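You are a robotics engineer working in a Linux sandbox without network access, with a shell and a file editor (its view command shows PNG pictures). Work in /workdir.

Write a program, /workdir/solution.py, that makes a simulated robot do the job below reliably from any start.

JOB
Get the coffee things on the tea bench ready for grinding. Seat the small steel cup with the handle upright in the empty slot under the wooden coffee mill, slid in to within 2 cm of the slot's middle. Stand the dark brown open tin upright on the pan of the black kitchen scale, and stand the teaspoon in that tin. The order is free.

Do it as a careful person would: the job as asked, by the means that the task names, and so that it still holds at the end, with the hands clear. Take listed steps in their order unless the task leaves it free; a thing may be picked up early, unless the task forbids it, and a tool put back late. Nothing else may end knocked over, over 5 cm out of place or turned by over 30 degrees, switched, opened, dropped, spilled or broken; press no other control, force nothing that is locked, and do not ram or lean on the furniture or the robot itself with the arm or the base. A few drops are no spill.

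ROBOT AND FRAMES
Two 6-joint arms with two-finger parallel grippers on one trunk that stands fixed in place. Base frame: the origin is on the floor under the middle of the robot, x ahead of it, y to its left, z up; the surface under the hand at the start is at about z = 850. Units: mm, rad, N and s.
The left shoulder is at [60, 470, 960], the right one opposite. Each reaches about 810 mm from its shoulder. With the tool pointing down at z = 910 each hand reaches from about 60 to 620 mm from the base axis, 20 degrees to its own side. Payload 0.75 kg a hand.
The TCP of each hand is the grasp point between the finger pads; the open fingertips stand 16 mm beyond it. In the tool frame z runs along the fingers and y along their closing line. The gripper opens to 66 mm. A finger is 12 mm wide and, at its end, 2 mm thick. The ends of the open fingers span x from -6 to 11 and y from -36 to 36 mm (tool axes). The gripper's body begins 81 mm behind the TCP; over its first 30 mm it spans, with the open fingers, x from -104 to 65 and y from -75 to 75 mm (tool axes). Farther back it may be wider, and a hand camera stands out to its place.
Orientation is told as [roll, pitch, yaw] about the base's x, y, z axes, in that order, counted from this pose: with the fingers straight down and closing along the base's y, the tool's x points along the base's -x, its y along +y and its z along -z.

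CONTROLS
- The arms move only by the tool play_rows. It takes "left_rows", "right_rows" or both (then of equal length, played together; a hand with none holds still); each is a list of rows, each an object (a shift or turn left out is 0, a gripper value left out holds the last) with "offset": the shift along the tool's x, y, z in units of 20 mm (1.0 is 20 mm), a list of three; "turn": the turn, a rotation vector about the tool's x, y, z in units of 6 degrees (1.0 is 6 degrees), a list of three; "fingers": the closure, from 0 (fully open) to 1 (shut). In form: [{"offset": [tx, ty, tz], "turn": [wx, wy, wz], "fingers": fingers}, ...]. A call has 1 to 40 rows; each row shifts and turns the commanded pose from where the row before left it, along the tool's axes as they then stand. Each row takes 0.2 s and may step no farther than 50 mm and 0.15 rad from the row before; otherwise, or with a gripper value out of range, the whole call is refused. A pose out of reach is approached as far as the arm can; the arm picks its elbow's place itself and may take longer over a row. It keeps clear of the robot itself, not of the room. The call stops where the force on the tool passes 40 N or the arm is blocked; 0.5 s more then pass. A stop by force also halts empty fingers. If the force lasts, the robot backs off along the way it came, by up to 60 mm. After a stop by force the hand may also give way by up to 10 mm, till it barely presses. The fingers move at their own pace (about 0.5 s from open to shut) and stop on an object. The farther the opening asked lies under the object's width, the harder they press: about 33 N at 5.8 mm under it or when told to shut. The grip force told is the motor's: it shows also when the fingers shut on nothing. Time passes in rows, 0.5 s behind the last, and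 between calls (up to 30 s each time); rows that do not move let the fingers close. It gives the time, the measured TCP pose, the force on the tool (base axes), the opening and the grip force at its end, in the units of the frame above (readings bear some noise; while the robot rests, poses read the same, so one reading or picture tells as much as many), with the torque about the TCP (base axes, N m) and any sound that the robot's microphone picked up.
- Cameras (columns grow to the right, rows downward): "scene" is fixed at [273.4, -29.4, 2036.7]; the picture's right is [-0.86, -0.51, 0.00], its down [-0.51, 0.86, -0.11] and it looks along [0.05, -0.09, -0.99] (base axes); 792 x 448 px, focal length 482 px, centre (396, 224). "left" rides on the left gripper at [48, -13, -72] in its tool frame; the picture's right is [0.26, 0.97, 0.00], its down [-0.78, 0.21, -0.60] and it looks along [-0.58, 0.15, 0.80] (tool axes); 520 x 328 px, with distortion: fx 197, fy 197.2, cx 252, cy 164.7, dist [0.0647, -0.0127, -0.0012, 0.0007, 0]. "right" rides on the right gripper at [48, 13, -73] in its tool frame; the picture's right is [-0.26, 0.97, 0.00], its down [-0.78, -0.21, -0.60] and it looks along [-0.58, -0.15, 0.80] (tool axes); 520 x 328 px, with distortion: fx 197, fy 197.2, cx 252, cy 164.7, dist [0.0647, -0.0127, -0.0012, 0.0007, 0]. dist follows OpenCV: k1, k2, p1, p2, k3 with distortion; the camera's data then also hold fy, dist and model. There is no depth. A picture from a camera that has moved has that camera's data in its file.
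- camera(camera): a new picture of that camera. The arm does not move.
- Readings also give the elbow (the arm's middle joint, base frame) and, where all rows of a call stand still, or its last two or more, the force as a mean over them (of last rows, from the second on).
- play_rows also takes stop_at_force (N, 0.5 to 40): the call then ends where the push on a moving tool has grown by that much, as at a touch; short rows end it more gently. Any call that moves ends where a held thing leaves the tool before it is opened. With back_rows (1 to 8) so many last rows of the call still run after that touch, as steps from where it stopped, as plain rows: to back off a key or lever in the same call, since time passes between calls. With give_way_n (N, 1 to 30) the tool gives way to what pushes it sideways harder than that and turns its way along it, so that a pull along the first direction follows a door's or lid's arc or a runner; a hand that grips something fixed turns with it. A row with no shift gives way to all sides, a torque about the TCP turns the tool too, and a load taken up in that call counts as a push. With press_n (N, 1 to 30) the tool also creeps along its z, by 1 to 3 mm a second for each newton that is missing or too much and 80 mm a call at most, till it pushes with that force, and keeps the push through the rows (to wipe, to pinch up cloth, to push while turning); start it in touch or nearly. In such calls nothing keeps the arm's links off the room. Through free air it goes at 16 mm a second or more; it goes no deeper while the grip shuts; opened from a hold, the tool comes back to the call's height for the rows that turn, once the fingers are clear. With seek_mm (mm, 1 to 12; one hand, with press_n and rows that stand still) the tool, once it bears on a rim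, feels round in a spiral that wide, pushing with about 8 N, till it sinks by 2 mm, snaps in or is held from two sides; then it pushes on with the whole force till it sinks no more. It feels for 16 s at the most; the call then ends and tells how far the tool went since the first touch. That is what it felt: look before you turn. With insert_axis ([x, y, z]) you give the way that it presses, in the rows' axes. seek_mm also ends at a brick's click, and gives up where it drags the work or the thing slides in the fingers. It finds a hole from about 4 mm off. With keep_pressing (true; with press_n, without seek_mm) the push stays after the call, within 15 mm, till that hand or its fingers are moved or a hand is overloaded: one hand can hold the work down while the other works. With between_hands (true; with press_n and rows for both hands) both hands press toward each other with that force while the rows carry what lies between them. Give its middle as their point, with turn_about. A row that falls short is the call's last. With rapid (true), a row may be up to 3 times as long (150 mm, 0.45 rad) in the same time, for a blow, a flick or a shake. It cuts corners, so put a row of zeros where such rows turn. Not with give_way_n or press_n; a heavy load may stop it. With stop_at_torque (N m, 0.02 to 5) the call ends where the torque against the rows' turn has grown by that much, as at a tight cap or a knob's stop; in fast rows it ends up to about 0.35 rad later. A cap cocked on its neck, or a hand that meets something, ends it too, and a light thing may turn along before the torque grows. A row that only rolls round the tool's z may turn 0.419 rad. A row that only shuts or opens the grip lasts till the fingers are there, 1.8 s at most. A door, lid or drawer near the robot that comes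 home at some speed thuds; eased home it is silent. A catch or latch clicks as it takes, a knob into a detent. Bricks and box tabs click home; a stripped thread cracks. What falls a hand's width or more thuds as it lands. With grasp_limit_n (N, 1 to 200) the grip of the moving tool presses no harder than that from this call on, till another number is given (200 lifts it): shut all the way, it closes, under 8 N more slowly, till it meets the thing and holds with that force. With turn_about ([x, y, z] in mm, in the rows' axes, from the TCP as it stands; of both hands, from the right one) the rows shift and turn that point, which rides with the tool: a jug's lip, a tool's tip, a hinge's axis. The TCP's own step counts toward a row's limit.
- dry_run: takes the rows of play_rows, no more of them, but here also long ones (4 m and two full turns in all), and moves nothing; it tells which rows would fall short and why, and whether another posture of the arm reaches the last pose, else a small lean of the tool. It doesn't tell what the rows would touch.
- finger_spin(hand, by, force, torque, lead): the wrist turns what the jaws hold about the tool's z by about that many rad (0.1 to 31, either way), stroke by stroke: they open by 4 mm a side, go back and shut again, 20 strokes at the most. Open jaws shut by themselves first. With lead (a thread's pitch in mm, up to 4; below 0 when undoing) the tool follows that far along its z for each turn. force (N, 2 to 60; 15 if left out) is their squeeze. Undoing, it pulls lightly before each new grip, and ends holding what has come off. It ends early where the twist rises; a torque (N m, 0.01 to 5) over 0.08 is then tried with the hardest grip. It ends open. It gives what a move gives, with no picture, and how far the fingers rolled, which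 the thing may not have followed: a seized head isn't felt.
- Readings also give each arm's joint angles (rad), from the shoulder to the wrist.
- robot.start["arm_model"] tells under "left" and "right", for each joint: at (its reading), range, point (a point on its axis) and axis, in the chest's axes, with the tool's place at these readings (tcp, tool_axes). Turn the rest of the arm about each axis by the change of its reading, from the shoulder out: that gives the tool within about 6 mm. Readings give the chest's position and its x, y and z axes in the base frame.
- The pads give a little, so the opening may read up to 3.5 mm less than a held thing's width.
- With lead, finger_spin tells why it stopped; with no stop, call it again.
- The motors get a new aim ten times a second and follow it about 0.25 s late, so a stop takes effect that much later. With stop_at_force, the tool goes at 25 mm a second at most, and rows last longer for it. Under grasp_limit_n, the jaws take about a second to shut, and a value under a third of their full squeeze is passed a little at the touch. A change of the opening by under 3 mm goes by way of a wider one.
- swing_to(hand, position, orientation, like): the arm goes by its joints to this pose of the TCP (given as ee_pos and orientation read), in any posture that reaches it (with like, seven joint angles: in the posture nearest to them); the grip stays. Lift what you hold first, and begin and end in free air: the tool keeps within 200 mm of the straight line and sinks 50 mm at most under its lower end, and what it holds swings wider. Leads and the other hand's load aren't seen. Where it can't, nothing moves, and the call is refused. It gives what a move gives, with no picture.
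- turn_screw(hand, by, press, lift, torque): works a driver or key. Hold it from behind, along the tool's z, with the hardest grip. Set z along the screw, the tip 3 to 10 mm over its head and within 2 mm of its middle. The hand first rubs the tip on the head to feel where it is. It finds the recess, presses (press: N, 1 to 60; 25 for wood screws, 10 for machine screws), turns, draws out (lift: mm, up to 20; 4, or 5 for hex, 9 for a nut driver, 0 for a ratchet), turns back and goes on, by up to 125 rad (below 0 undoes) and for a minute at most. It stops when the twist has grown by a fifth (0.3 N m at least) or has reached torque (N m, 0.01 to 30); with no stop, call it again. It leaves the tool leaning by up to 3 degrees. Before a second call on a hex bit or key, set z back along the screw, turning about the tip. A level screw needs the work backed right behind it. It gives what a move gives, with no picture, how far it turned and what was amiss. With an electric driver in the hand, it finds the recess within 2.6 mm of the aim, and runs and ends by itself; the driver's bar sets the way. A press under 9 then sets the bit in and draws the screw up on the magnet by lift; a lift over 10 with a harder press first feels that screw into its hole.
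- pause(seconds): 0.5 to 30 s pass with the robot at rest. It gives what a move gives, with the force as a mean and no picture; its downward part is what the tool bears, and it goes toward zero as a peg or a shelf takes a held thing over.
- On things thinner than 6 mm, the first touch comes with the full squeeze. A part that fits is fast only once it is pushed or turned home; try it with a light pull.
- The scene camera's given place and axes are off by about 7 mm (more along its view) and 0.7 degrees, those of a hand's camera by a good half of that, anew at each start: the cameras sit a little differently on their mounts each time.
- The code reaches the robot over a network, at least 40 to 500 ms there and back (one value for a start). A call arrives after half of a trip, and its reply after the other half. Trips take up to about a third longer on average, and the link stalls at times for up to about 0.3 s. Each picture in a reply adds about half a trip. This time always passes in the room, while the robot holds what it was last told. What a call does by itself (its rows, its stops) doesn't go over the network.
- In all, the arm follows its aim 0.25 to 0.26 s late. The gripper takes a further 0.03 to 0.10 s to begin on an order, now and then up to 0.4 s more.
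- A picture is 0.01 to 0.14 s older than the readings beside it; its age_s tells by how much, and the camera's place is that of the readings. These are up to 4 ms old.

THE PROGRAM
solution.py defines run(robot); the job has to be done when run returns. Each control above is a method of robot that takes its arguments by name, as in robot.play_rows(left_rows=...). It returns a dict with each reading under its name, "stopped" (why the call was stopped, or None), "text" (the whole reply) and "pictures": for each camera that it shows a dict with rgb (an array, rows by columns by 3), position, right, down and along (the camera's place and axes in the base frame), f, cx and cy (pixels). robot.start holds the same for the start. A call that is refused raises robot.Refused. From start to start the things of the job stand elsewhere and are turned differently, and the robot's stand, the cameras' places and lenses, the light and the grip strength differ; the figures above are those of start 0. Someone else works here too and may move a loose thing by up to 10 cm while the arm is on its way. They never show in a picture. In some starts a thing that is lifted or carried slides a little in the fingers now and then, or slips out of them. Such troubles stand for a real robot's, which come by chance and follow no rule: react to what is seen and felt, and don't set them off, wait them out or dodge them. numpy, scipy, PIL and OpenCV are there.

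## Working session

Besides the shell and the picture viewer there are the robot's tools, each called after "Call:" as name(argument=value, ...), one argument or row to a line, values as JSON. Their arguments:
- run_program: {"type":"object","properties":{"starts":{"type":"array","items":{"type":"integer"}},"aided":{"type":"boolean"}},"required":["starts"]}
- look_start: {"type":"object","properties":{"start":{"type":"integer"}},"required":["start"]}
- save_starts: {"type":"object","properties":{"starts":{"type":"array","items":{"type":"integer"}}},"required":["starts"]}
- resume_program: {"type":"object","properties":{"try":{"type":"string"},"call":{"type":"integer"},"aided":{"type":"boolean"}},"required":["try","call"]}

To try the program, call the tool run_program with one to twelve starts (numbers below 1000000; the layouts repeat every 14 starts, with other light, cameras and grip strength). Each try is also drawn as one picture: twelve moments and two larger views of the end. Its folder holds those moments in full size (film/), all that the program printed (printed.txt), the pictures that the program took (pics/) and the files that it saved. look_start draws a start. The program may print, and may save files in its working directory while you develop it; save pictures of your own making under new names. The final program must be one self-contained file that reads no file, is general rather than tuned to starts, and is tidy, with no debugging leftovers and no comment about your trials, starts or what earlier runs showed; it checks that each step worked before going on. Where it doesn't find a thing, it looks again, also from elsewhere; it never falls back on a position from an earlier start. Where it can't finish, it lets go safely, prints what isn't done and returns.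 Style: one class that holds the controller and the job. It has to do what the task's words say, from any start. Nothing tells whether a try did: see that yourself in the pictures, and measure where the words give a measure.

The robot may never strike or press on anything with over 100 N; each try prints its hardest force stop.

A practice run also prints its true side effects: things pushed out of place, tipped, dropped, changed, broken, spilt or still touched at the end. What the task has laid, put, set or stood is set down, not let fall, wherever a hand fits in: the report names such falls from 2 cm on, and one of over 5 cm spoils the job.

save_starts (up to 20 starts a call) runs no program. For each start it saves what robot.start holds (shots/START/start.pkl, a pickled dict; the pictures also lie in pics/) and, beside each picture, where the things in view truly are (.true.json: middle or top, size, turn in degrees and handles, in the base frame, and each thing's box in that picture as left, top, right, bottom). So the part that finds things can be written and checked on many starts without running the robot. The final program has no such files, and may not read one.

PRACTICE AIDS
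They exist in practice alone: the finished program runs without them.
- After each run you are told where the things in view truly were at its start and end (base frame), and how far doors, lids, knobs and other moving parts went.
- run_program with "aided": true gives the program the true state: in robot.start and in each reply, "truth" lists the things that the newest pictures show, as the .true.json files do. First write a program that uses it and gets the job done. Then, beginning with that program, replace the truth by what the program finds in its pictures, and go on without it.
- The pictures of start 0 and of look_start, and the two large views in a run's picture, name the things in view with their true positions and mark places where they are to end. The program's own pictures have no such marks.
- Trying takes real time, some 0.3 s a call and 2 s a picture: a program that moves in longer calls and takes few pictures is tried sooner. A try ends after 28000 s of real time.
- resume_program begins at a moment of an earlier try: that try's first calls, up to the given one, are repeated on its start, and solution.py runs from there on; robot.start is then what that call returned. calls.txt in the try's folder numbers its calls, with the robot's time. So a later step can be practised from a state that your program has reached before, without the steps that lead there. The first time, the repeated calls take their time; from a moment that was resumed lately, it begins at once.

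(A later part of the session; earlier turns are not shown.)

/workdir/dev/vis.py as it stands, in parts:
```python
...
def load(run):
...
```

```bash
cd /workdir; cat dev/p3_job.py; cat dev/lib.py dev/wrap.py dev/rep.py; ls; ls dev
```

```text
    # ---- finding the things

    def find(self, view, name, support=BENCH, **area):
        """Search the view for a thing, by its colours and then by its outline."""
        self.things.pop(name, None)
        fits = []
        for likeness, pose in self.candidates(view, name, support, **area):
            if likeness > (0.03 if name == 'spoon' else 0.2):
                self.suppose_standing(name, pose, 4)
                quality, state, _ = self.fit(view, name)
                del self.things[name]
                if quality > (0.4 if name == 'spoon' else 0.5):
                    fits.append((likeness * quality ** 2, pose, state))
        if fits:
            _, pose, state = max(fits, key=lambda fit: fit[0])
            self.suppose_standing(name, pose, 60)
            _, self.state, self.spread = self.settle(view, name, state)
        return bool(fits)

    def survey(self, names):
        """Take the hand out of the way and find the named things in the scene picture."""
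        self.travel(hand_pose(np.array([280.0, -490.0, 1120.0]), -15 * DEG, 0))
        view = self.take('scene')
        for name in names:
            self.find(view, name)
        return view

    def look(self, name, *others):
        """Find a thing anew in a hand picture, near where it was. Gives how far off it was."""
        view = self.take('right')
        before = np.linalg.inv(self.tool()) @ self.pose(name)
        if not any(self.observe(view, name, FIT[name], slack) for slack in (2.5, 10)):
            self.lost.add(name)
            raise RuntimeError(f'the {name} is not where it was')
        for other in others:
            self.observe(view, other, 0.7, 2)
        return np.linalg.norm(difference(before, np.linalg.inv(self.tool()) @ self.pose(name))[:3])

    # ---- steps that all things share

    def gaps(self, points, names):
        """About how far each of the points lies from the named things."""
        gaps = [np.full(points.shape[:-1], 99.0)]
        for name in names:
            local = carried(np.linalg.inv(self.pose(name)), points)
            gaps += [(local @ solid[:, :3].T + solid[:, 3]).max(-1) for solid in SOLIDS[name]]
        return np.min(gaps, 0)

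    def travel(self, pose):
        """Go to a pose by way of the height at which nothing is in the way."""
        self.rise(TRAVEL_HEIGHT)
        lift = next((up for up in np.linspace(max(0, TRAVEL_HEIGHT - pose[2, 3]), 0, 6)
                     if self.posture(nudged(pose, UP * up), pose) is not None), None)
        if lift is None:
            raise RuntimeError('a pose is out of reach')
        self.swing(nudged(pose, UP * lift), within=12)
        self.go(pose, within=8)

    def approach(self, name, grips, stops, *others):
        """Close in on the first free one of the poses `grips()`, by stops (back, up, less lean) with a look at each."""
        def way(choice):
            pose = grips()[choice]
            return [nudged(pose, up * UP - back * np.cross(pose[:3, 1], UP), lean * pose[:3, 1])
                    for back, up, lean in stops]

        def free(poses):
            points = np.array([carried(pose, HAND_POINTS) for pose in poses])
            return self.gaps(points, self.things).min() > 6 and self.posture(*poses) is not None

        choice = next((c for c in range(len(grips())) if free(way(c))), None)
        if choice is None:
            raise RuntimeError(f'the hand cannot get at the {name}')
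        self.travel(way(choice)[0])
        self.look(name, *others)
        for number in range(1, len(stops)):
            for _ in range(3):
                self.go(way(choice)[number], 60, 3)
                if self.look(name, *others) < 7:
                    break
            else:
                raise RuntimeError(f'the {name} does not stay in place')
        return grips()[choice]

    def take_hold(self, name, pinched):
        """Shut the fingers on a point of the thing. They draw it into their middle and square it."""
        tool, pose = self.tool(), self.pose(name)
        point = carried(pose, pinched)
        if name != 'tin':
            askew = np.arcsin(pose[:3, 0] @ tool[:3, 1]) * np.sign(pose[:3, 1] @ tool[:3, 1])
            pose = standing(pose[:3, 3], heading_of(pose[:3, 0]) - askew)
            pose = nudged(pose, point - carried(pose, pinched))
        relative = np.linalg.inv(tool) @ pose
        self.set_fingers(0)
        self.play([{}, {}])
        if not GRIPPED[name][0] < self.opening < GRIPPED[name][1]:
            raise RuntimeError(f'the fingers missed the {name}')
        self.held, self.trail = name, [tool]
        self.suppose(name, nudged(relative, [0, -carried(relative, pinched)[1], 0]), np.zeros(6))
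        self.loosen(name, [2, 0.7, 2, 2 * DEG, 2 * DEG, 3 * DEG])

    def holding(self, position, heading):
        """The tool pose, with this heading, that holds the thing upright at a position."""
        tool = np.linalg.inv(self.relative(self.held))
        return standing(position, heading + np.pi / 2 - heading_of(tool[:3, 1])) @ tool

    def carry(self, goal, radius):
        """Take the held thing, level, to where the tool pose `goal` has it, around whatever is in the way."""
        start, relative = self.tool(), self.relative(self.held)
        shape = np.vstack([HAND_POINTS, carried(relative, ring(radius, -8, 0, 12)[:, :3])])
        way = difference(start, goal)
        others = [name for name in self.things if name not in (self.held, 'scale')]
        parts = np.linspace(0, 1, 10)[:, None]

        def cost(corner):
            total = 0.0
            for a, b in ((np.zeros(6), corner), (corner, way)):
                points = np.array([carried(nudged(start, d[:3], d[3:]), shape) for d in a + parts * (b - a)])
                shortfall = (22 - self.gaps(points, others).min(1)).clip(0)
                total += np.linalg.norm((b - a)[:3]) * (1 + np.mean(shortfall ** 2) / 40)
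            return total

        corners = [np.r_[x, y, way[2:] / 2] for x in np.linspace(min(0, way[0]), max(0, way[0]) + 60, 7)
                   for y in np.linspace(min(0, way[1]) - 80, max(0, way[1]) + 80, 9)]
        corner = min([way / 2] + corners, key=cost)
        for stop in (corner, way):
            self.go(nudged(start, stop[:3], stop[3:]), 70, 6)

    def let_go(self, support):
        """Open the fingers, leaving what they hold standing on the support, and draw the hand away."""
        if self.held:
            name, pose = self.held, self.pose(self.held)
            self.held = None
            self.suppose_standing(name, standing([*pose[:2, 3], support], heading_of(pose[:3, 0])), 3)
        self.set_fingers(max(self.opening, 36))
        self.go(nudged(self.tool(), self.way_out), 60, 10, tries=2)
        self.way_out = UP * 70

    def recover(self, name):
        """Take a thing that is still in the fingers back the way it came, and get the hand clear."""
        if self.held and self.opening > GRIPPED[name][0]:
            first, *later = self.trail
            for pose in later[-2::-1]:
                (self.go if np.linalg.norm(difference(self.tool(), pose)[3:]) < 1 else self.swing)(pose, 70)
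            self.way_out = UP * 70
            self.go(nudged(first, 12 * UP), 50)
            self.touch_down(first[2, 3])
        self.let_go(BENCH)
        self.lost.add(name)

    # ---- the tin

    def bearing(self, position):
        return heading_of(position - self.shoulder)

    def rim_point(self):
        tin = self.place('tin')
        return tin + 33 * level(self.bearing(tin) - np.pi / 2) + UP * (TIN_HEIGHT - 10)

    def fetch_tin(self):
        def grips():
            return [hand_pose(self.rim_point(), self.bearing(self.place('tin')), 30 * DEG, [2, 0, 4])]

        self.set_fingers(FULL_OPENING)
        tin = self.place('tin')
        self.travel(hand_pose(tin + 230 * UP - 120 * level(self.bearing(tin)), self.bearing(tin), 22 * DEG))
        self.look('scale', 'tin')
        self.set_fingers(40)
        self.approach('tin', grips, [(80, 70, 0), (28, 45, 0), (0, 0, 0)], 'scale')
        self.take_hold('tin', carried(np.linalg.inv(self.pose('tin')), self.rim_point()))

    def deliver_tin(self):
        pan = carried(self.pose('scale'), PAN_MIDDLE - [12, 0, 0])
        tin = self.place('tin')
        self.go(self.holding([*tin[:2], pan[2] + 16], self.bearing(tin)), 50)
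        self.look('tin', 'scale')
        self.carry(self.holding(pan + UP * 16, self.bearing(pan)), TIN_RADIUS)
        self.look('tin', 'scale')
        pan = carried(self.pose('scale'), PAN_MIDDLE - [12, 0, 0])
        self.go(self.holding(pan + UP * 12, self.bearing(pan)), 50, 6)
        self.touch_down(self.holding(pan, self.bearing(pan))[2, 3])
        self.way_out = 55 * UP - 28 * level(self.bearing(pan))
        self.let_go(pan[2])
        self.go(nudged(self.tool(), 20 * UP - 70 * level(self.bearing(pan))), within=10)
        self.look('tin', 'scale')

    # ---- the cup

    def measure_slot(self):
        """Look at the mill from where the hand will stand with the cup, which then hides most of it."""
        self.set_fingers(FULL_OPENING)
        for back, up in ((170, 110), (150, 70)):
            mill = self.pose('mill')
            pose = hand_pose(carried(mill, [-back, 0, up]), heading_of(mill[:3, 0]), 58 * DEG)
            (self.travel if up > 100 else self.go)(pose)
            self.look('mill')

    def fetch_cup(self):
        def grips():
            cup = self.pose('cup')
            return [hand_pose(carried(cup, CUP_HANDLE), heading_of(cup[:3, 0]) + turn * DEG, 58 * DEG, PINCH)
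                    for turn in (0, 7, -7, 14, -14)]

        self.measure_slot()
        self.set_fingers(46)
        self.approach('cup', grips, [(60, 80, 22 * DEG), (40, 35, 0), (16, 12, 0), (0, 0, 0)])
        self.take_hold('cup', CUP_HANDLE)

    def deliver_cup(self):
        def in_line(back, up):
            mill = self.pose('mill')
            return self.holding(carried(mill, SLOT_MIDDLE + [-back, 0, up]), heading_of(mill[:3, 0]))

        cup = self.pose('cup')
        self.go(self.holding([*cup[:2, 3], BENCH + 22], heading_of(cup[:3, 0])), 50)
        self.look('cup')
        self.carry(in_line(128, 10), CUP_RADIUS)
        self.way_out = -70 * self.pose('mill')[:3, 0] + 15 * UP
        for back, up in ((90, 10), (62, 10), (32, 9), (0, 7)):
            self.look('cup', 'mill')
            self.go(in_line(back, up), 40, 3)
        self.look('cup', 'mill')
        self.touch_down(in_line(0, 0)[2, 3])
        self.let_go(BENCH + SLOT_MIDDLE[2])
        self.look('mill', 'cup')

    # ---- the spoon

    def fetch_spoon(self):
        pinched = np.array([-36.0, 0.0, 0.0])

        def grips():
            spoon = self.pose('spoon')
            return [hand_pose(carried(spoon, pinched), heading_of(-spoon[:3, 0]) + turn * DEG, lean * DEG,
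                              FINGERTIP_CORNERS[1]) for turn in (0, 8, -8, 16, -16) for lean in (-12, -22)]

        self.set_fingers(34)
        grip = self.approach('spoon', grips, [(80, 110, 0), (50, 60, 0), (15, 35, 0), (0, 14, 0)])
        self.touch_down(grip[2, 3])
        self.take_hold('spoon', pinched)

    def deliver_spoon(self):
        def over_tin(back, up):
            tin = self.place('tin')
            heading = self.bearing(tin)
            axes = rotation(UP * heading) @ rotation([0, 102 * DEG, 0]) @ rotation([np.pi, 0, 0])
            tip = tin - back * level(heading) + UP * up
            return frame(tip - axes @ SPOON_TIP, axes) @ np.linalg.inv(self.relative('spoon'))

        self.go(nudged(self.tool(), UP * 30), 50, 8)
        self.look('spoon')
        self.travel(over_tin(150, 70))
        self.look('spoon')
        self.look('tin', 'scale')
        self.go(over_tin(70, TIN_HEIGHT + 25))
        self.go(over_tin(8, TIN_HEIGHT + 20), 60, 3)
        self.look('spoon')
        self.go(over_tin(8, TIN_HEIGHT - 25), 50, 3)
        self.go(over_tin(8, TIN_FLOOR + 16), 50, 3)
        self.touch_down(over_tin(8, TIN_FLOOR)[2, 3])
        self.way_out = 25 * UP - 60 * level(self.bearing(self.place('tin')))
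        self.let_go(BENCH)
        del self.things['spoon']
        self.go(nudged(self.tool(), -70 * level(self.bearing(self.place('tin')))), within=10)
        self.look('tin', 'scale')

    # ---- the job

    def run(self):
        self.take('right', self.robot.start['pictures']['right'])
        self.lost = {'scale', 'mill', 'tin', 'cup', 'spoon'}
        for name, fetch, deliver in (('tin', self.fetch_tin, self.deliver_tin), ('cup', self.fetch_cup, self.deliver_cup),
                                     ('spoon', self.fetch_spoon, self.deliver_spoon)):
            for _ in range(4):
                try:
                    if self.lost:
                        self.survey([n for n in ('scale', 'mill', 'tin', 'cup', 'spoon') if n in self.lost])
                        self.lost = set()
                    fetch()
                    deliver()
                    break
                except RuntimeError as trouble:
                    print(f'Trouble with the {name}: {trouble}.'[:150])
                    self.recover(name)
        self.survey([])


def run(robot):
    CoffeeJob(robot).run()
import sys,time,glob,pickle,os
sys.path.insert(0,'/workdir/dev')
_src=''.join(open('/workdir/dev/'+f).read()+'\n' for f in('p1_head.py','p2_core.py','p3_job.py') if os.path.exists('/workdir/dev/'+f))
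exec(compile(_src,'sol','exec'))
import vis
from ex import truth
np.set_printoptions(linewidth=200,suppress=True,precision=2)
SH=sorted(int(f.split('/')[3]) for f in glob.glob('/workdir/shots/*/start.pkl'))
def truths(st):
    pan=np.array(truth(st,'kitchen scale pan')['top'])
    return dict(scale=pan-[18,0,18],mill=pan+[-223,390,-18],tin=np.array(truth(st,'ground coffee tin')['centre']),cup=np.add(truth(st,'grounds cup')['centre'],[10,0,0]),spoon=np.array(truth(st,'teaspoon')['centre']))
def canvas(v,sc=2,gam=0.7):
    return cv2.resize(np.uint8(255*(v.rgb/255)**gam),None,fx=sc,fy=sc,interpolation=cv2.INTER_CUBIC)
def overlay(j,v,name,state,img,sc=2,col=(0,255,0)):
    seen=j.visible_edges(v,name,state)
    if seen is None: return None
    for p in seen.pixels: cv2.circle(img,tuple(np.int32(((p+0.5)*sc-0.5)*16)),16,col,-1,cv2.LINE_AA,4)
    return seen.pixels.mean(0)
# logging wrapper for practice runs
from lib import *
import lib,copy,traceback
def fmt(a,d=0): return '['+' '.join('%.*f'%(d,x) for x in np.ravel(a))+']'
class Spy:
    def __init__(s,r,job): s.r=r;s.job=job;s.start=r.start;s.Refused=r.Refused;s.n=0;s.truth=r.start.get('truth');s.last=r.start
    def __getattr__(s,k):
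        def call(**kw):
            o=getattr(s.r,k)(**kw);s.n+=1
            if o.get('truth'): s.truth=o['truth']
            if k=='camera': s.pic=o['pictures'][kw['camera']]
            if 'time' in o: s.last=o
            return o
        return call
class Dev(CoffeeJob):
    def __init__(s,robot):
        s.f=open('dev.txt','w');s.nv=0;s.recs=[];s.img=None;s.trace=[]
        super().__init__(Spy(robot,s))
    def log(s,*a): print(s.robot.n,*a,file=s.f,flush=True)
    def flush(s):
        if s.img is not None: cv2.imwrite('v%03d.jpg'%s.nv,s.img[...,::-1],[1,92])
    def take(s,camera,picture=None):
        s.flush();s.nv+=1;s.img=None;s.line=0
        v=super().take(camera,picture);v.pic=picture or s.robot.pic;v.camera=camera;v.nv=s.nv
        s.sc=1 if v.on_hand else 2;s.img=canvas(v,s.sc);cv2.putText(s.img,'v%d'%s.nv,(3,14),0,0.5,(255,255,0))
        s.recs.append(dict(nv=s.nv,camera=camera,pic=v.pic,joints=v.joints,opening=v.opening,truth=s.robot.truth,fits=[],n=s.robot.n))
        s.log('PIC v%d'%s.nv,camera);return v
    def observe(s,v,name,least,slack=0.0):
        pre=dict(name=name,least=least,slack=slack,things=dict(s.things),state=s.state.copy(),spread=s.spread.copy(),held=s.held)
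        ok=super().observe(v,name,least,slack);q,state=s.lastfit
        if name!='fingers':
            s.recs[-1]['fits'].append(dict(pre,q=q,post=state.copy(),ok=ok))
            overlay(s,v,name,state,s.img,s.sc,(0,255,0) if ok else (255,0,0));s.line+=1
            cv2.putText(s.img,'%s %.2f'%(name,q),(3,14+14*s.line),0,0.45,(255,255,0))
            P=s.pose(name);a=s.in_camera(v,name,pre['state']);b=s.in_camera(v,name,state)
            if q>0: s.log('  see',name,'held' if name==s.held else '','q %.2f'%q,'OK' if ok else 'no','slack',slack,'moved %.1f'%np.linalg.norm(a[:3,3]-b[:3,3]),'at',fmt(P[:3,3]),'hd %.0f tilt %.1f'%(np.degrees(heading_of(P[:3,0])),np.degrees(tilt_of(P))),'dq',fmt(np.degrees(s.state[:6]),1))
        return ok
    def fit(s,v,name):
        r=super().fit(v,name);s.lastfit=r[:2];return r
    def find(s,v,name,*a,**k):
        ok=super().find(v,name,*a,**k)
        if ok: overlay(s,v,name,s.state,s.img,s.sc)
        s.log('  find',name,ok,*((fmt(s.place(name)),'hd %.0f'%np.degrees(heading_of(s.pose(name)[:3,0]))) if ok else ()));return ok
    def play(s,rows,**k):
        try: super().play(rows,**k)
        finally:
            o=s.robot.last;s.trace.append((s.tool()[2,3],s.force[2]))
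            if o.get('stopped'): s.log('STOP',o['stopped'],fmt(s.force))
    def go(s,pose,*a,**k):
        n=s.robot.n
        try: super().go(pose,*a,**k)
        finally:
            d=difference(pose,s.tool())
            if s.robot.n>n: s.log('go',fmt(pose[:3,3]),'calls',s.robot.n-n,'err',fmt(d[:3],1),fmt(np.degrees(d[3:]),1),'F',fmt(s.force),'w %.1f'%s.opening,'t %.0f'%s.robot.last['time'])
    def touch_down(s,*a,**k):
        s.trace=[];r=super().touch_down(*a,**k);s.log('touch_down %.1f'%r,' '.join('%.1f/%.0f'%(z-a[0],f) for z,f in s.trace));return r
    def set_fingers(s,w):
        super().set_fingers(w);s.log('fingers',w,'-> %.1f'%s.opening,'grip',s.robot.last['right_grip_force'])
def _mark(k):
    def m(s,*a,**kw):
        s.log('==',k,*[x for x in a if isinstance(x,(str,list))][:1]);return getattr(CoffeeJob,k)(s,*a,**kw)
    return m
for k in dir(CoffeeJob):
    if k.startswith(('fetch_','deliver_','survey','recover','let_go','carry','check','clear_')): setattr(Dev,k,_mark(k))
def run(robot):
    j=Dev(robot)
    try: j.run()
    except Exception: traceback.print_exc(limit=-3,file=sys.stdout);traceback.print_exc(file=j.f)
    finally:
        j.flush();pickle.dump(dict(start={k:v for k,v in robot.start.items()},recs=j.recs),open('recs.pkl','wb'))
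# compact report per run: troubles, low fits, touch-downs, held-pose errors against the truth
from rp import *
import re
for d in [d for a in sys.argv[1:] for d in sorted(glob.glob('/workdir/runs/'+a))]:
    L=open(d+'/dev.txt').read().split('\n');nv=0;o=[];low={}
    for l in L:
        m=re.search(r'PIC v(\d+)',l)
        if m: nv=int(m[1])
        m=re.search(r'see (\w+) (held)? q ([\d.]+) (\w+) slack ([\d.]+) moved ([\d.]+)',l)
        if m:
            k=m[1]+('H' if m[2] else '')
            if m[4]=='OK': low[k]=min(low.get(k,(9,0)),(float(m[3]),nv))
            if (m[4]=='no' and m[5]!='2') or (m[4]=='OK' and m[2] and float(m[6])>8): o.append('v%d:%s q%s %s d%s'%(nv,k,m[3],m[4],m[6]))
        if 'STOP' in l: o.append('v%d:'%nv+l.split('STOP')[1][30:95])
        if 'recover' in l: o.append('RECOVER')
        if 'find' in l and 'False' in l: o.append('v%d:'%nv+l.split('find')[1])
        m=re.search(r'touch_down (\S+) .* (\S+)$',l)
        if m: o.append('td'+m[2])
        m=re.search(r'fingers 0 -> (\S+)',l)
        if m: o.append('w'+m[1])
    print(os.path.basename(d),' | '.join(o));print('    low',' '.join('%s %.2f@%d'%(k,*v) for k,v in low.items()))
dev
pics
runs
shots
show_truth.py
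solution.py
start0
__pycache__
calf.py
calo.py
ex.py
fingers.pkl
kin.py
lib.py
m.py
mont.py
objs.pkl
p1_head.py
p2_core.py
p3_job.py
rep.py
rp.py
t1.py
t10.py
t2.py
t3.py
t4.py
t5.py
t6.py
t7.py
t8.py
t9.py
tr.py
track.py
vis.py
wrap.py
```

```bash
cd /workdir; sed -n 40,175p dev/p2_core.py
```

```text
        for pivot, axis, angle in zip(self.pivots, self.axes, joints - self.rest_joints):
            lines.append((carried(links, pivot), links[:3, :3] @ axis))
            turn = rotation(axis * angle)
            links = links @ frame(pivot - turn @ pivot, turn)
        tool = links @ self.rest_tool
        if not jacobian:
            return tool
        pivots, axes = np.array(lines).transpose(1, 0, 2)
        return tool, np.vstack([np.cross(axes, tool[:3, 3] - pivots).T, axes.T])

    def inverse(self, pose, joints):
        """Joint angles for the pose, starting from the given ones, and the miss in mm."""
        weights = np.array([1, 1, 1, 200, 200, 200])
        for _ in range(60):
            tool, jacobian = self.forward(joints, jacobian=True)
            miss, jacobian = weights * difference(tool, pose), weights[:, None] * jacobian
            if np.linalg.norm(miss) < 0.02:
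                break
            step = np.linalg.solve(jacobian.T @ jacobian + 30 * np.eye(6), jacobian.T @ miss)
            joints = np.clip(joints + step * min(1, 0.4 / abs(step).max()), *self.limits.T)
        return joints, np.linalg.norm(miss)

    def posture(self, *poses):
        """Joint readings, elbow up, for the first pose, if the arm can go on from there through the others."""
        offsets = self.state[SLOTS['joints']]
        waist = heading_of(poses[0][:3, 3] - 200 * poses[0][:3, 2] - self.shoulder)
        for roll in (0.0, 2.0, -2.0):
            joints, readings = np.array([waist, 0.2, 1.5, 0.0, 1.2, roll]), []
            for pose in poses:
                joints, miss = self.inverse(pose, joints)
                margin = np.minimum(joints - offsets - self.limits[:, 0], self.limits[:, 1] - joints + offsets)
                if miss > 1 or margin.min() < 0.06 or joints[2] < 0.4:
                    break
                readings.append(joints - offsets)
            else:
                return readings[0]
        return None

    def tool(self):
        """Where the tool truly is."""
        return self.forward(self.joints + self.state[SLOTS['joints']])

    def play(self, rows, **options):
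        try:
            reply = self.robot.play_rows(right_rows=rows, **options)
        except self.robot.Refused as refusal:
            raise RuntimeError(f'a move was refused ({refusal})') from None
        self.read(reply)
        if reply['stopped']:
            raise RuntimeError(f"a move was stopped ({reply['stopped']})")

    def follow(self, path, speed):
        """Play a path of read poses, given as a function of 0..1, easing in and out."""
        probes = [path(t) for t in np.linspace(0, 1, 13)]
        steps = np.array([difference(a, b) for a, b in zip(probes, probes[1:])])
        seconds = 12 * max(np.linalg.norm(steps[:, :3], axis=1).max() / speed,
                           np.linalg.norm(steps[:, 3:], axis=1).max() / min(0.65, speed / 160))
        times = np.linspace(0, 1, int(np.ceil(1.25 * seconds / 0.2 + 1e-6)) + 1)
        poses = [path(t) for t in (times + (1 - np.cos(np.pi * times)) / 2 * 0.7) / 1.7]
        rows = []
        for a, b in zip(poses, poses[1:]):
            step = np.linalg.inv(a) @ b
            rows.append({'offset': (step[:3, 3] / 20).tolist(),
                         'turn': (rotation_vector(step[:3, :3]) / (6 * DEG)).tolist()})
        for first in range(0, len(rows), 40):
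            self.play(rows[first:first + 40])

    def go(self, pose, speed=100, within=4.0, tries=4):
        """Move the tool straight to a true pose, and again while friction leaves it short."""
        offsets = self.state[SLOTS['joints']]
        joints, miss = self.inverse(pose, self.joints + offsets)
        if miss > 15:
            raise RuntimeError('a pose is out of reach')
        self.trail.append(pose)
        goal = self.forward(joints - offsets)
        for _ in range(tries):
            start = self.forward(self.joints)
            gap = difference(start, goal)
            if np.linalg.norm(gap[:3]) < within and np.linalg.norm(gap[3:]) < within * 0.7 * DEG:
                return
            self.follow(lambda t: nudged(start, gap[:3] * t, gap[3:] * t), speed)

    def swing(self, pose, speed=140, within=6.0):
        """Move to a true pose by the joints, for large turns in free air."""
        start, goal = self.joints, self.posture(pose)
        if goal is None:
            raise RuntimeError('a pose is out of reach')
        self.follow(lambda t: self.forward(start + (goal - start) * t), speed)
        self.go(pose, within=within, tries=2)

    def rise(self, height, speed=100):
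        tool = self.tool()
        if tool[2, 3] < height - 8:
            self.go(nudged(tool, UP * (height - tool[2, 3])), speed, within=8, tries=2)

    def set_fingers(self, opening):
        self.play([{'fingers': 1 - opening / FULL_OPENING}])

    def touch_down(self, expected):
        """Lower the tool in short steps till something bears it. Gives its height over the expected one.

        Friction first holds the joints back as a touch would. Once the tool sinks freely,
        a small rise of the force or a small lag tells the touch.
        """
        spot, lag, free_force = self.tool(), 0.0, None
        for _ in range(24):
            start, before = self.forward(self.joints), self.tool()
            step = np.clip(0.5 * (before[2, 3] - expected - 2), 1.5, 5)
            drift = difference(before, spot)[:2]
            shift = np.r_[0.5 * drift * (np.linalg.norm(drift) > 2), -step]
            self.follow(lambda t: nudged(start, shift * t), 25)
            above = self.tool()[2, 3] - expected
            lag += step - (before[2, 3] - expected - above)
            if before[2, 3] - expected - above > 0.7 * step:
                lag, free_force = 0.0, self.force[2]
            near = free_force is not None and above < 6
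            if above < -7 or lag > 16 or self.force[2] > 24 or (near and (lag > 4 or self.force[2] > free_force + 3.5)):
                break
        return above

    # ---- the filter

    def loosen(self, name, deviations):
        """Widen the spread of six numbers of the state. A held thing turns about the fingertips."""
        root = np.diag(np.array(deviations, float))
        if name == self.held:
            root[:3, 3:] = np.cross(root[3:, 3:], self.relative(name)[:3, 3] - PINCH).T
        self.spread[SLOTS[name], SLOTS[name]] += root @ root.T

    def suppose(self, name, pose, deviations):
        """Start anew on a thing's pose: in the base frame, or in the tool's while it is held."""
        self.things[name] = pose
        self.state[SLOTS[name]] = self.spread[SLOTS[name]] = self.spread[:, SLOTS[name]] = 0
        self.loosen(name, deviations)

    def suppose_standing(self, name, pose, off, turned=4 * DEG):
```

```bash
cd /workdir; cat dev/tr.py dev/m.py dev/rp.py dev/t9.py; ls runs; cat runs/010*11*/dev.txt | cut -c1-170 | tail -90
```

```text
from rp import *
j,R=replay(sys.argv[1]);n={'tin':'ground coffee tin','cup':'grounds cup','spoon':'teaspoon'};a=[int(x) for x in sys.argv[2].split('-')]
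for nv in range(a[0],a[-1]+1):
    if nv in R: print(nv,'w%.1f'%R[nv]['opening'],*['%s %s y%s t%s'%(k,np.int32(t['centre']),t.get('yaw'),t.get('tilt')) for k in sys.argv[3:] for t in R[nv]['truth'] or [] if t['name']==n[k]])
import sys,glob,cv2,numpy as np
sys.path.insert(0,'/workdir/dev');import vis
# m.py run cols scale v1 v2-v5 ...
d=glob.glob('/workdir/runs/'+sys.argv[1])[0];ids=[]
for a in sys.argv[4:]:
    a=[int(x) for x in a.split('-')];ids+=range(a[0],a[-1]+1)
ims=[]
for i in ids:
    im=cv2.imread(d+'/v%03d.jpg'%i)
    if im is None: continue
    im=im[...,::-1]
    if im.shape[1]>600: im=im[448-328:448+328,792-520:792+520];im=cv2.resize(im,None,fx=.5,fy=.5,interpolation=cv2.INTER_AREA)
    ims.append(cv2.resize(im,None,fx=float(sys.argv[3]),fy=float(sys.argv[3]),interpolation=cv2.INTER_AREA if float(sys.argv[3])<1 else cv2.INTER_CUBIC))
vis.grid(ims,int(sys.argv[2]),'/tmp/a.png')
from lib import *
def replay(run):
    R=pickle.load(open(glob.glob('/workdir/runs/%s/recs.pkl'%run)[0],'rb'))
    return CoffeeJob(SimpleNamespace(start=R['start'])),{r['nv']:r for r in R['recs']}
def restore(j,r,f):
    j.joints=r['joints'];j.opening=r['opening'];j.things=dict(f['things']);j.held=f['held'];j.state=f['state'].copy();j.spread=f['spread'].copy()
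    v=j.take(r['camera'],r['pic']);j.state=f['state'].copy();j.spread=f['spread'].copy();return v
def refit(j,v,f,slack=None):
    keep=j.fit;box=[]
    j.fit=lambda *a:(box.append(keep(*a)),box[-1])[1]
    j.observe(v,f['name'],9,f['slack'] if slack is None else slack);j.fit=keep;return box[0]
if __name__=='__main__':
    ims=[];sc=float(sys.argv[2])
    for a in sys.argv[3:]:
        run,nv,k,*box=a.split(':');j,R=replay(run);r=R[int(nv)];f=r['fits'][int(k)];v=restore(j,r,f)
        q,state,_=refit(j,v,f);img=canvas(v,sc);c=overlay(j,v,f['name'],state,img,sc);print(a,f['name'],'old %.2f new %.2f'%(f['q'],q))
        w,h=(np.array(eval(box[0])) if box else np.array([220,170]))*sc/2;c=np.array([260,100]) if c is None else c
        x,y=int(max(0,c[0]*sc-w)),int(max(0,c[1]*sc-h));ims.append(img[y:y+int(2*h),x:x+int(2*w)])
    vis.grid(ims,int(sys.argv[1]),'/tmp/a.png')
from rp import *
from multiprocessing import Pool
cv2.setNumThreads(1)
def one(run):
    j,R=replay(run);out=[]
    for nv,r in R.items():
        for k,f in enumerate(r['fits']):
            if f['q']==0: continue
            v=restore(j,r,f);t0=time.time();q,state,_=refit(j,v,f)
            a=j.in_camera(v,f['name'],state);b=j.in_camera(v,f['name'],f['post'])
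            out.append((run,nv,k,f['name']+('H' if f['held']==f['name'] else ''),f['q'],q,np.linalg.norm(a[:3,3]-b[:3,3]),time.time()-t0))
    return out
runs=[os.path.basename(d) for a in sys.argv[1:] for d in sorted(glob.glob('/workdir/runs/'+a))]
with Pool(2) as p: res=sum(p.map(one,runs),[])
for n in sorted({r[3] for r in res}):
    x=np.array([r[4:] for r in res if r[3]==n]);print(n,len(x),'old',np.percentile(x[:,0],[0,10,50]),'new',np.percentile(x[:,1],[0,10,50]),'t %.2f'%x[:,3].mean())
for r in res:
    if r[6]>4 or abs(r[4]-r[5])>0.15: print('%s:%d:%d %s old %.2f new %.2f d %.1f'%r[:7])
002_start7
003_start0
004_start0
004_start12
004_start2
004_start4
004_start7
004_start9
006_start4
007_start0
008_start0
009_start2
010_start11
010_start4
010_start7
010_start9
87 == fetch_spoon
88 fingers 34 -> 33.8 grip 0.0
90 go [338 69 1090] calls 2 err [-0.6 -0.6 1.8] [0.4 -0.0 -0.3] F [1 5 5] w 33.8 t 128
93 go [292 -263 976] calls 2 err [0.3 -0.6 2.6] [0.6 -0.5 -0.3] F [0 -0 6] w 33.8 t 135
94 PIC v23 right
94   see spoon  q 0.64 OK slack 2.5 moved 3.8 at [332 -252 850] hd -168 tilt 0.0 dq [-1.0 0.7 -0.6 0.2 1.1 0.8]
96 go [321 -254 926] calls 2 err [0.3 0.8 -0.4] [-0.1 0.1 0.0] F [-13 -9 -2] w 33.8 t 139
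97 PIC v24 right
97   see spoon  q 0.65 OK slack 2.5 moved 1.1 at [333 -252 850] hd -168 tilt 0.1 dq [-0.9 0.5 -0.2 -0.0 0.3 0.7]
98 go [356 -247 901] calls 1 err [-2.1 -0.4 0.9] [-0.2 -0.2 -0.3] F [-12 -8 0] w 33.8 t 141
99 PIC v25 right
99   see spoon  q 0.65 OK slack 2.5 moved 2.8 at [336 -252 850] hd -168 tilt 0.1 dq [-0.9 0.5 -0.0 -0.1 -0.1 0.7]
100 go [374 -244 880] calls 1 err [0.8 -0.7 0.9] [-0.1 0.2 -0.4] F [-12 -8 1] w 33.8 t 143
101 PIC v26 right
101   see spoon  q 0.68 OK slack 2.5 moved 1.8 at [337 -252 850] hd -168 tilt 0.1 dq [-0.9 0.4 0.0 -0.0 0.1 0.7]
112 touch_down -3.6 11.3/4 7.9/6 5.8/5 3.1/6 1.3/5 0.5/5 -0.7/6 -1.5/6 -3.5/9 -3.5/12 -3.6/16
113 fingers 0 -> 8.4 grip 32.7
114 == deliver_spoon
116 go [377 -246 893] calls 2 err [-0.7 1.2 -0.2] [0.0 0.2 0.0] F [-1 0 -9] w 8.4 t 158
117 PIC v27 right
117   see spoon held q 0.61 OK slack 2.5 moved 4.0 at [340 -251 878] hd -167 tilt 1.8 dq [-0.9 0.4 0.0 -0.0 0.1 0.8]
118 go [376 -244 1090] calls 1 err [-1.5 -2.4 5.2] [0.5 -0.8 -0.0] F [-5 -4 -9] w 8.4 t 162
121 go [542 -361 1040] calls 2 err [0.1 -0.9 -0.9] [-0.2 -0.2 -0.1] F [1 -0 6] w 8.4 t 168
122 PIC v28 right
122   see spoon held q 0.56 OK slack 2.5 moved 0.8 at [548 -359 998] hd -165 tilt 78.0 dq [-0.9 0.4 0.0 -0.0 0.1 0.8]
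123 PIC v29 right
123   see tin  q 0.77 OK slack 2.5 moved 3.2 at [675 -329 868] hd -19 tilt 0.1 dq [-1.1 0.7 -0.4 0.5 0.8 1.6]
125 go [619 -343 1081] calls 2 err [-0.1 2.4 0.2] [-0.0 0.2 0.5] F [-16 -4 -4] w 8.4 t 172
126 go [680 -329 1076] calls 1 err [0.8 -0.2 1.4] [-0.1 0.0 0.2] F [-19 -4 -5] w 8.4 t 174
127 PIC v30 right
127   see spoon held q 0.34 no slack 2.5 moved 2.7 at [687 -326 1037] hd -166 tilt 77.9 dq [-1.1 0.7 -0.4 0.5 0.8 1.6]
127   see spoon held q 0.26 no slack 10 moved 11.3 at [687 -326 1037] hd -166 tilt 77.9 dq [-1.1 0.7 -0.4 0.5 0.8 1.6]
127 == recover spoon
129 go [619 -343 1081] calls 2 err [-0.9 1.2 0.3] [0.3 -0.1 0.2] F [14 4 -3] w 8.4 t 177
131 go [542 -361 1040] calls 2 err [-0.4 -1.6 2.9] [-0.4 -0.6 0.1] F [12 3 1] w 8.4 t 180
133 go [542 -361 1090] calls 2 err [0.0 0.3 -0.8] [0.1 0.4 -0.3] F [3 -1 -9] w 8.4 t 183
135 go [376 -244 1090] calls 1 err [-1.1 2.2 -0.4] [-0.2 0.4 0.2] F [-16 -10 -11] w 8.4 t 190
137 go [377 -246 893] calls 2 err [-0.0 -0.9 -1.3] [-0.0 -0.2 0.0] F [2 2 5] w 8.4 t 195
138 go [376 -244 874] calls 1 err [0.8 -1.0 0.9] [0.1 -0.1 -0.0] F [2 1 6] w 8.4 t 196
144 touch_down 0.1 7.4/6 4.8/5 4.0/6 1.5/6 1.0/7 0.1/10
144 == let_go
145 fingers 36 -> 36.4 grip 0.0
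147 go [377 -245 933] calls 2 err [-0.3 -0.1 0.0] [-0.1 0.1 0.0] F [2 0 -8] w 36.4 t 207
147 == survey ['spoon']
148 go [376 -245 1090] calls 1 err [-1.2 -1.6 4.2] [0.5 -1.0 0.3] F [-6 -4 -10] w 36.4 t 210
150 PIC v31 scene
150   find spoon True [334 -253 850] hd -164
150 == fetch_spoon
151 fingers 34 -> 34.2 grip 0.0
153 go [294 -265 976] calls 1 err [1.3 3.8 4.4] [0.2 -0.7 0.4] F [1 1 7] w 34.2 t 227
154 PIC v32 right
154   see spoon  q 0.65 OK slack 2.5 moved 1.2 at [334 -253 850] hd -168 tilt 0.0 dq [-0.8 0.6 -0.1 0.0 0.3 0.8]
156 go [323 -255 926] calls 2 err [-1.2 -1.6 -2.1] [-0.3 0.5 -0.3] F [-10 -8 -1] w 34.2 t 230
157 PIC v33 right
157   see spoon  q 0.69 OK slack 2.5 moved 3.3 at [335 -253 850] hd -168 tilt 0.1 dq [-0.6 0.9 0.2 -0.3 -0.6 0.9]
158 go [358 -248 901] calls 1 err [-1.4 1.3 1.7] [-0.3 -0.1 -0.2] F [-12 -8 1] w 34.2 t 232
159 PIC v34 right
159   see spoon  q 0.64 OK slack 2.5 moved 2.4 at [338 -252 850] hd -168 tilt 0.1 dq [-0.5 0.9 0.3 -0.4 -0.8 1.0]
160 go [375 -244 880] calls 1 err [0.2 -0.6 1.0] [-0.0 -0.2 -0.0] F [-12 -8 1] w 34.2 t 234
161 PIC v35 right
161   see spoon  q 0.66 OK slack 2.5 moved 2.1 at [338 -252 850] hd -168 tilt 0.1 dq [-0.6 0.5 0.4 -0.3 -0.8 0.9]
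173 touch_down -6.2 13.7/4 10.4/6 6.1/6 2.9/6 1.2/5 0.3/5 -1.5/6 -2.3/6 -4.1/6 -5.3/7 -6.2/10 -6.2/12
174 fingers 0 -> 8.4 grip 32.8
175 == deliver_spoon
177 go [378 -248 889] calls 2 err [-1.3 1.2 0.1] [0.2 0.3 0.2] F [-1 -1 -9] w 8.4 t 251
178 PIC v36 right
178   see spoon held q 0.62 OK slack 2.5 moved 4.3 at [339 -253 877] hd -170 tilt 1.7 dq [-0.6 0.5 0.4 -0.3 -0.8 0.9]
179 go [376 -247 1090] calls 1 err [-1.2 -2.6 6.0] [0.5 -1.0 -0.2] F [-6 -4 -10] w 8.4 t 254
182 go [542 -359 1039] calls 2 err [0.5 -1.0 -1.2] [0.0 -0.3 -0.2] F [-2 -0 5] w 8.4 t 260
183 PIC v37 right
183   see spoon held q 0.47 OK slack 2.5 moved 0.7 at [547 -359 999] hd -158 tilt 78.4 dq [-0.6 0.5 0.4 -0.3 -0.8 0.9]
184 PIC v38 right
184   see tin  q 0.79 OK slack 2.5 moved 11.3 at [668 -330 868] hd -18 tilt 0.2 dq [-0.9 1.8 -1.6 0.1 0.7 1.7]
186 go [615 -343 1080] calls 2 err [-0.5 2.0 1.2] [0.3 0.2 0.2] F [-14 -2 -3] w 8.4 t 264
187 go [675 -329 1075] calls 1 err [0.9 -1.7 1.6] [-0.1 -0.3 -0.2] F [-18 -6 -4] w 8.4 t 266
188 PIC v39 right
188   see spoon held q 0.49 OK slack 2.5 moved 4.8 at [680 -326 1041] hd 174 tilt 79.6 dq [-0.9 1.8 -1.6 0.1 0.7 1.7]
190 go [677 -329 1026] calls 2 err [0.8 -1.3 -1.2] [0.2 -0.0 -0.1] F [3 -0 7] w 8.4 t 269
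191 go [677 -329 989] calls 1 err [-0.5 0.4 1.4] [-0.2 0.4 0.2] F [2 1 6] w 8.4 t 271
201 touch_down 1.4 12.3/5 10.1/4 7.6/6 6.3/5 2.9/5 3.4/6 1.9/6 2.2/8 1.5/7 1.4/9
201 == let_go
202 fingers 36 -> 36.4 grip 0.1
204 go [618 -340 999] calls 2 err [-1.7 -0.1 0.0] [0.0 0.2 -0.1] F [14 4 -5] w 36.4 t 285
205 go [548 -356 999] calls 1 err [1.3 1.2 2.9] [0.1 -0.2 -0.1] F [15 4 -2] w 36.4 t 287
206 PIC v40 right
206   see tin  q 0.77 OK slack 2.5 moved 10.0 at [663 -330 868] hd -18 tilt 0.2 dq [-1.2 2.5 -2.9 0.3 1.7 1.8]
206   see scale  q 0.85 OK slack 2 moved 4.6 at [675 -327 851] hd -1 tilt 0.0 dq [-1.2 2.0 -2.5 0.3 1.8 1.9]
206 == survey []
207 go [553 -357 1090] calls 1 err [-4.3 -1.9 -5.1] [-0.1 0.4 -0.1] F [2 1 -10] w 36.4 t 290
209 PIC v41 scene
```

View /workdir/start0/pics/000_scene.png

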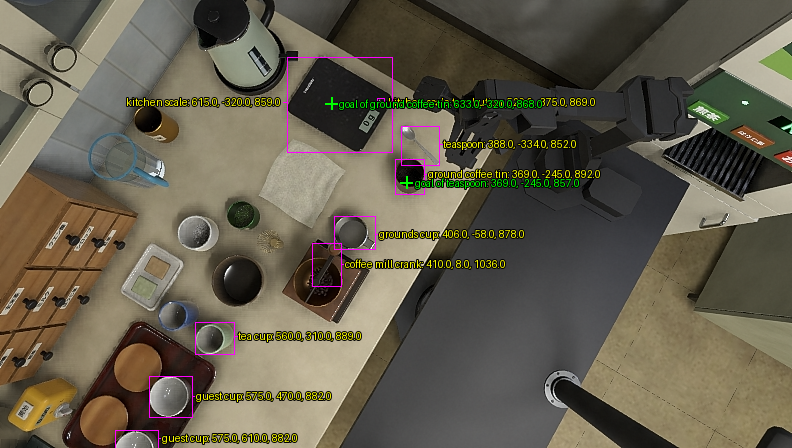

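```bash
cd /workdir/dev; export OMP_NUM_THREADS=1 OPENBLAS_NUM_THREADS=1; python3 m.py 010_start11 3 0.8 26-30 40; ls ../runs/010_start11 | head -20; python3 tr.py 010_start11 26-41 tin spoon; cat ../show_truth.py; python3 - <<E
import json,glob
for t in json.load(open(glob.glob('/workdir/shots/0/pics/*scene.true.json')[0])): print(t)
E
```

```text
calls.txt
dev.txt
film
film.png
pics
printed.txt
recs.pkl
solution.py
v001.jpg
v002.jpg
v003.jpg
v004.jpg
v005.jpg
v006.jpg
v007.jpg
v008.jpg
v009.jpg
v010.jpg
v011.jpg
v012.jpg
26 w33.8 tin [ 670 -322  910] y-14.0 t0 spoon [ 330 -251  852] y-168.0 t3
27 w8.4 tin [ 670 -322  910] y-14.0 t0 spoon [ 329 -250  883] y-169.0 t2
28 w8.4 tin [ 670 -322  910] y-14.0 t0 spoon [ 546 -354  990] y-175.0 t74
29 w8.4 tin [ 670 -322  910] y-14.0 t0 spoon [ 546 -354  990] y-175.0 t74
30 w8.4 tin [ 670 -322  910] y-14.0 t0 spoon [ 683 -319 1032] y-170.0 t75
31 w36.4 tin [ 658 -325  910] y-17.0 t0 spoon [ 331 -253  852] y-168.0 t3
32 w34.2 tin [ 658 -325  910] y-17.0 t0 spoon [ 331 -253  852] y-168.0 t3
33 w34.2 tin [ 658 -325  910] y-17.0 t0 spoon [ 331 -253  852] y-168.0 t3
34 w34.2 tin [ 658 -325  910] y-17.0 t0 spoon [ 331 -253  852] y-168.0 t3
35 w34.2 tin [ 658 -325  910] y-17.0 t0 spoon [ 331 -253  852] y-168.0 t3
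36 w8.4 tin [ 658 -325  910] y-17.0 t0 spoon [ 329 -254  883] y-169.0 t2
37 w8.4 tin [ 658 -325  910] y-17.0 t0 spoon [ 548 -356  992] y-167.0 t75
38 w8.4 tin [ 658 -325  910] y-17.0 t0 spoon [ 548 -356  991] y-167.0 t75
39 w8.4 tin [ 658 -325  910] y-17.0 t0 spoon [ 675 -324 1033] y-168.0 t75
40 w36.4 tin [ 643 -325  910] y-10.0 t0 spoon [ 660 -319  928] y-144.0 t63
41 w36.4 tin [ 643 -325  910] y-10.0 t0 spoon [ 660 -319  928] y-144.0 t63
import json,pickle,sys,numpy as np
for s in sys.argv[1:]:
    st=pickle.load(open(f'shots/{s}/start.pkl','rb'))
    t=json.load(open(f'shots/{s}/pics/000_scene.true.json'))['things']
    print('==',s,'L',st['left_ee_pos'],'R',st['right_ee_pos'], st['right_orientation'],'cam',st['pictures']['scene']['position'], st['pictures']['scene']['f'],st['pictures']['scene']['rgb'].shape, st['chest position'])
    for o in t:
        if o['name'] in('guest cup','tea cup'): continue
        print('  ',o['name'],o.get('centre',o.get('top')),o.get('size'),o.get('yaw'),o.get('handles'),o.get('pivot',''),o.get('foot_top_z',''))
time_s
things
```

View /tmp/a.png

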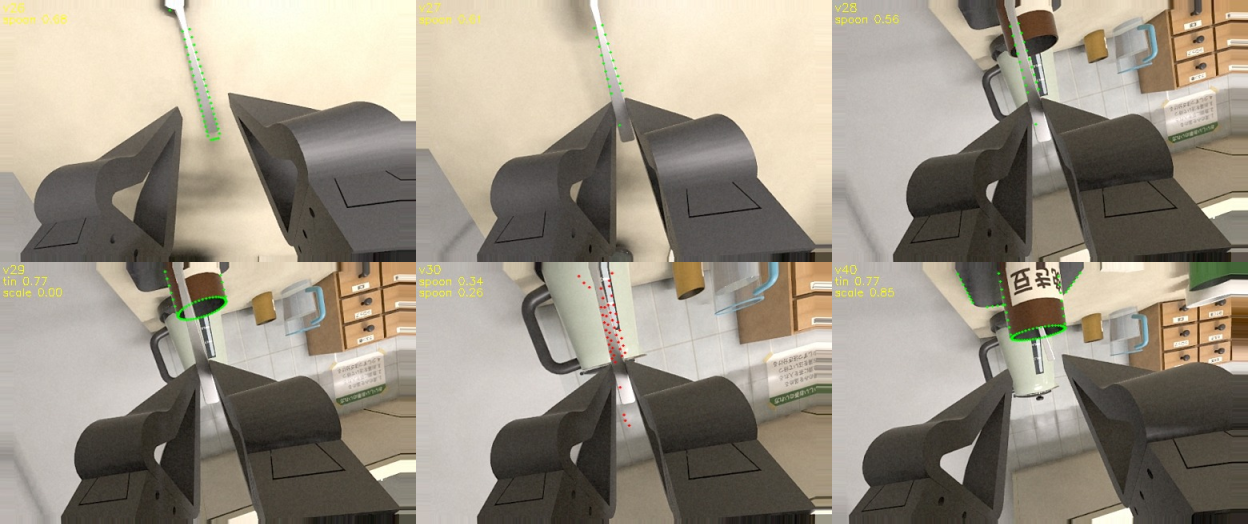

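```bash
cd /workdir/runs; for d in 010* 009* 008*; do echo $d; grep -B3 '== fetch_spoon' $d/dev.txt | head -4 | grep see | cut -c1-100;  grep -B3 '== fetch_cup' $d/dev.txt | head -4 | grep see | cut -c1-100; done; cat 010_start11/calls.txt | tail -12 | cut -c1-200; cd ../dev; python3 - <<E
import json
for t in json.load(open('/workdir/shots/0/pics/000_scene.true.json'))['things']: print({k:v for k,v in t.items() if k!='box'})
E
```

```text
010_start11
87   see mill  q 0.91 OK slack 2.5 moved 1.1 at [468 68 850] hd -1 tilt 0.1 dq [-1.2 0.7 -1.1 0.2 1.
87   see cup  q 0.65 no slack 2 moved 0.4 at [463 70 862] hd -1 tilt 0.0 dq [-1.2 0.7 -1.1 0.2 1.5 1
38   see tin  q 0.76 OK slack 2.5 moved 8.6 at [681 -328 868] hd -19 tilt 0.1 dq [-1.2 0.3 -0.0 0.9 
38   see scale  q 0.86 OK slack 2 moved 5.7 at [675 -326 851] hd -1 tilt 0.0 dq [-1.1 0.6 -0.3 0.8 -
010_start4
93   see mill  q 0.90 OK slack 2.5 moved 0.8 at [427 60 850] hd -1 tilt 0.1 dq [-0.4 0.3 -0.0 -4.0 -
93   see cup  q 0.78 OK slack 2 moved 1.0 at [421 62 862] hd 0 tilt 0.0 dq [-0.4 0.3 -0.0 -4.0 0.0 5
41   see tin  q 0.74 OK slack 2.5 moved 4.0 at [646 -342 868] hd -18 tilt 0.1 dq [-0.8 -0.2 0.4 -3.3
41   see scale  q 0.88 OK slack 2 moved 4.6 at [630 -340 850] hd -2 tilt 0.0 dq [-0.5 0.0 0.3 -3.9 -
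010_start7
128   see mill  q 0.90 OK slack 2.5 moved 0.3 at [464 70 850] hd -0 tilt 0.0 dq [0.0 0.0 0.2 -0.6 -1
128   see cup  q 0.72 OK slack 2 moved 0.9 at [463 70 862] hd -0 tilt 0.0 dq [0.0 0.0 0.2 -0.6 -1.1 
46   see tin  q 0.69 OK slack 2.5 moved 1.0 at [682 -321 868] hd -13 tilt 0.0 dq [-0.1 -0.3 0.7 0.2 
46   see scale  q 0.91 OK slack 2 moved 2.8 at [671 -320 850] hd -1 tilt 0.4 dq [-0.1 -0.3 0.6 0.1 -
010_start9
96   see mill  q 0.92 OK slack 2.5 moved 0.8 at [472 66 850] hd -2 tilt 0.1 dq [-1.6 0.4 -0.7 1.0 0.
96   see cup  q 0.75 OK slack 2 moved 2.0 at [467 71 862] hd -0 tilt 0.0 dq [-1.5 0.3 -0.7 1.1 0.4 0
40   see tin  q 0.72 OK slack 2.5 moved 12.2 at [680 -337 868] hd -12 tilt 0.1 dq [-2.3 0.9 -0.9 1.9
40   see scale  q 0.87 OK slack 2 moved 5.7 at [678 -334 851] hd -2 tilt 0.3 dq [-2.2 1.0 -1.0 1.8 -
009_start2
008_start0
198 277.6 s play_rows
199 278.5 s play_rows
200 279.4 s play_rows
201 280.3 s play_rows
202 281.8 s play_rows
203 283.9 s play_rows
204 285.4 s play_rows
205 287.1 s play_rows
206 287.2 s camera
207 289.5 s play_rows
208 293.6 s play_rows
209 293.8 s camera
{'name': 'grounds cup', 'centre': [406.0, -58.0, 878.0], 'size': [80.0, 100.0, 55.0], 'yaw': -90.0, 'tilt': 0, 'foot_top_z': [850.0, 905.0], 'handles': [[366.0, -58.0, 890.0]]}
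{'name': 'ground coffee tin', 'centre': [369.0, -245.0, 892.0], 'size': [68.0, 68.0, 85.0], 'yaw': 56.0, 'tilt': 0, 'foot_top_z': [850.0, 935.0]}
{'name': 'kitchen scale pan', 'top': [633.0, -320.0, 868.0], 'size': [146.0, 140.0], 'yaw': -90.0}
{'name': 'teaspoon', 'centre': [388.0, -334.0, 852.0], 'size': [129.0, 24.0, 7.0], 'yaw': -16.0, 'tilt': 3, 'foot_top_z': [846.0, 858.0]}
{'name': 'coffee mill crank', 'centre': [410.0, 8.0, 1036.0], 'handles': [[410.0, -8.0, 1046.0]], 'moves': 'turns', 'axis': [0.0, 0.0, -1.0], 'pivot': [410.0, 70.0, 1015.0], 'now': -0.0, 'shut_open': [0.0, 360.0]}
{'name': 'kitchen scale tare button', 'centre': [529.0, -375.0, 869.0], 'handles': [[529.0, -375.0, 871.0]], 'moves': 'slides', 'axis': [0.0, 0.0, -1.0], 'now': -0.0, 'shut_open': [0.0, 2.0]}
{'name': 'guest cup', 'centre': [575.0, 470.0, 882.0], 'size': [88.0, 84.0, 55.0], 'yaw': -90.0, 'tilt': 0, 'foot_top_z': [855.0, 910.0]}
{'name': 'tea cup', 'centre': [560.0, 310.0, 889.0], 'size': [66.0, 63.0, 78.0], 'yaw': -90.0, 'tilt': 0, 'foot_top_z': [850.0, 928.0]}
{'name': 'guest cup', 'centre': [575.0, 610.0, 882.0], 'size': [88.0, 84.0, 55.0], 'yaw': -90.0, 'tilt': 0, 'foot_top_z': [855.0, 910.0]}
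{'name': 'kitchen scale', 'centre': [615.0, -320.0, 859.0], 'size': [170.0, 220.0, 18.0], 'yaw': -90.0, 'tilt': 0, 'foot_top_z': [850.0, 868.0]}
```

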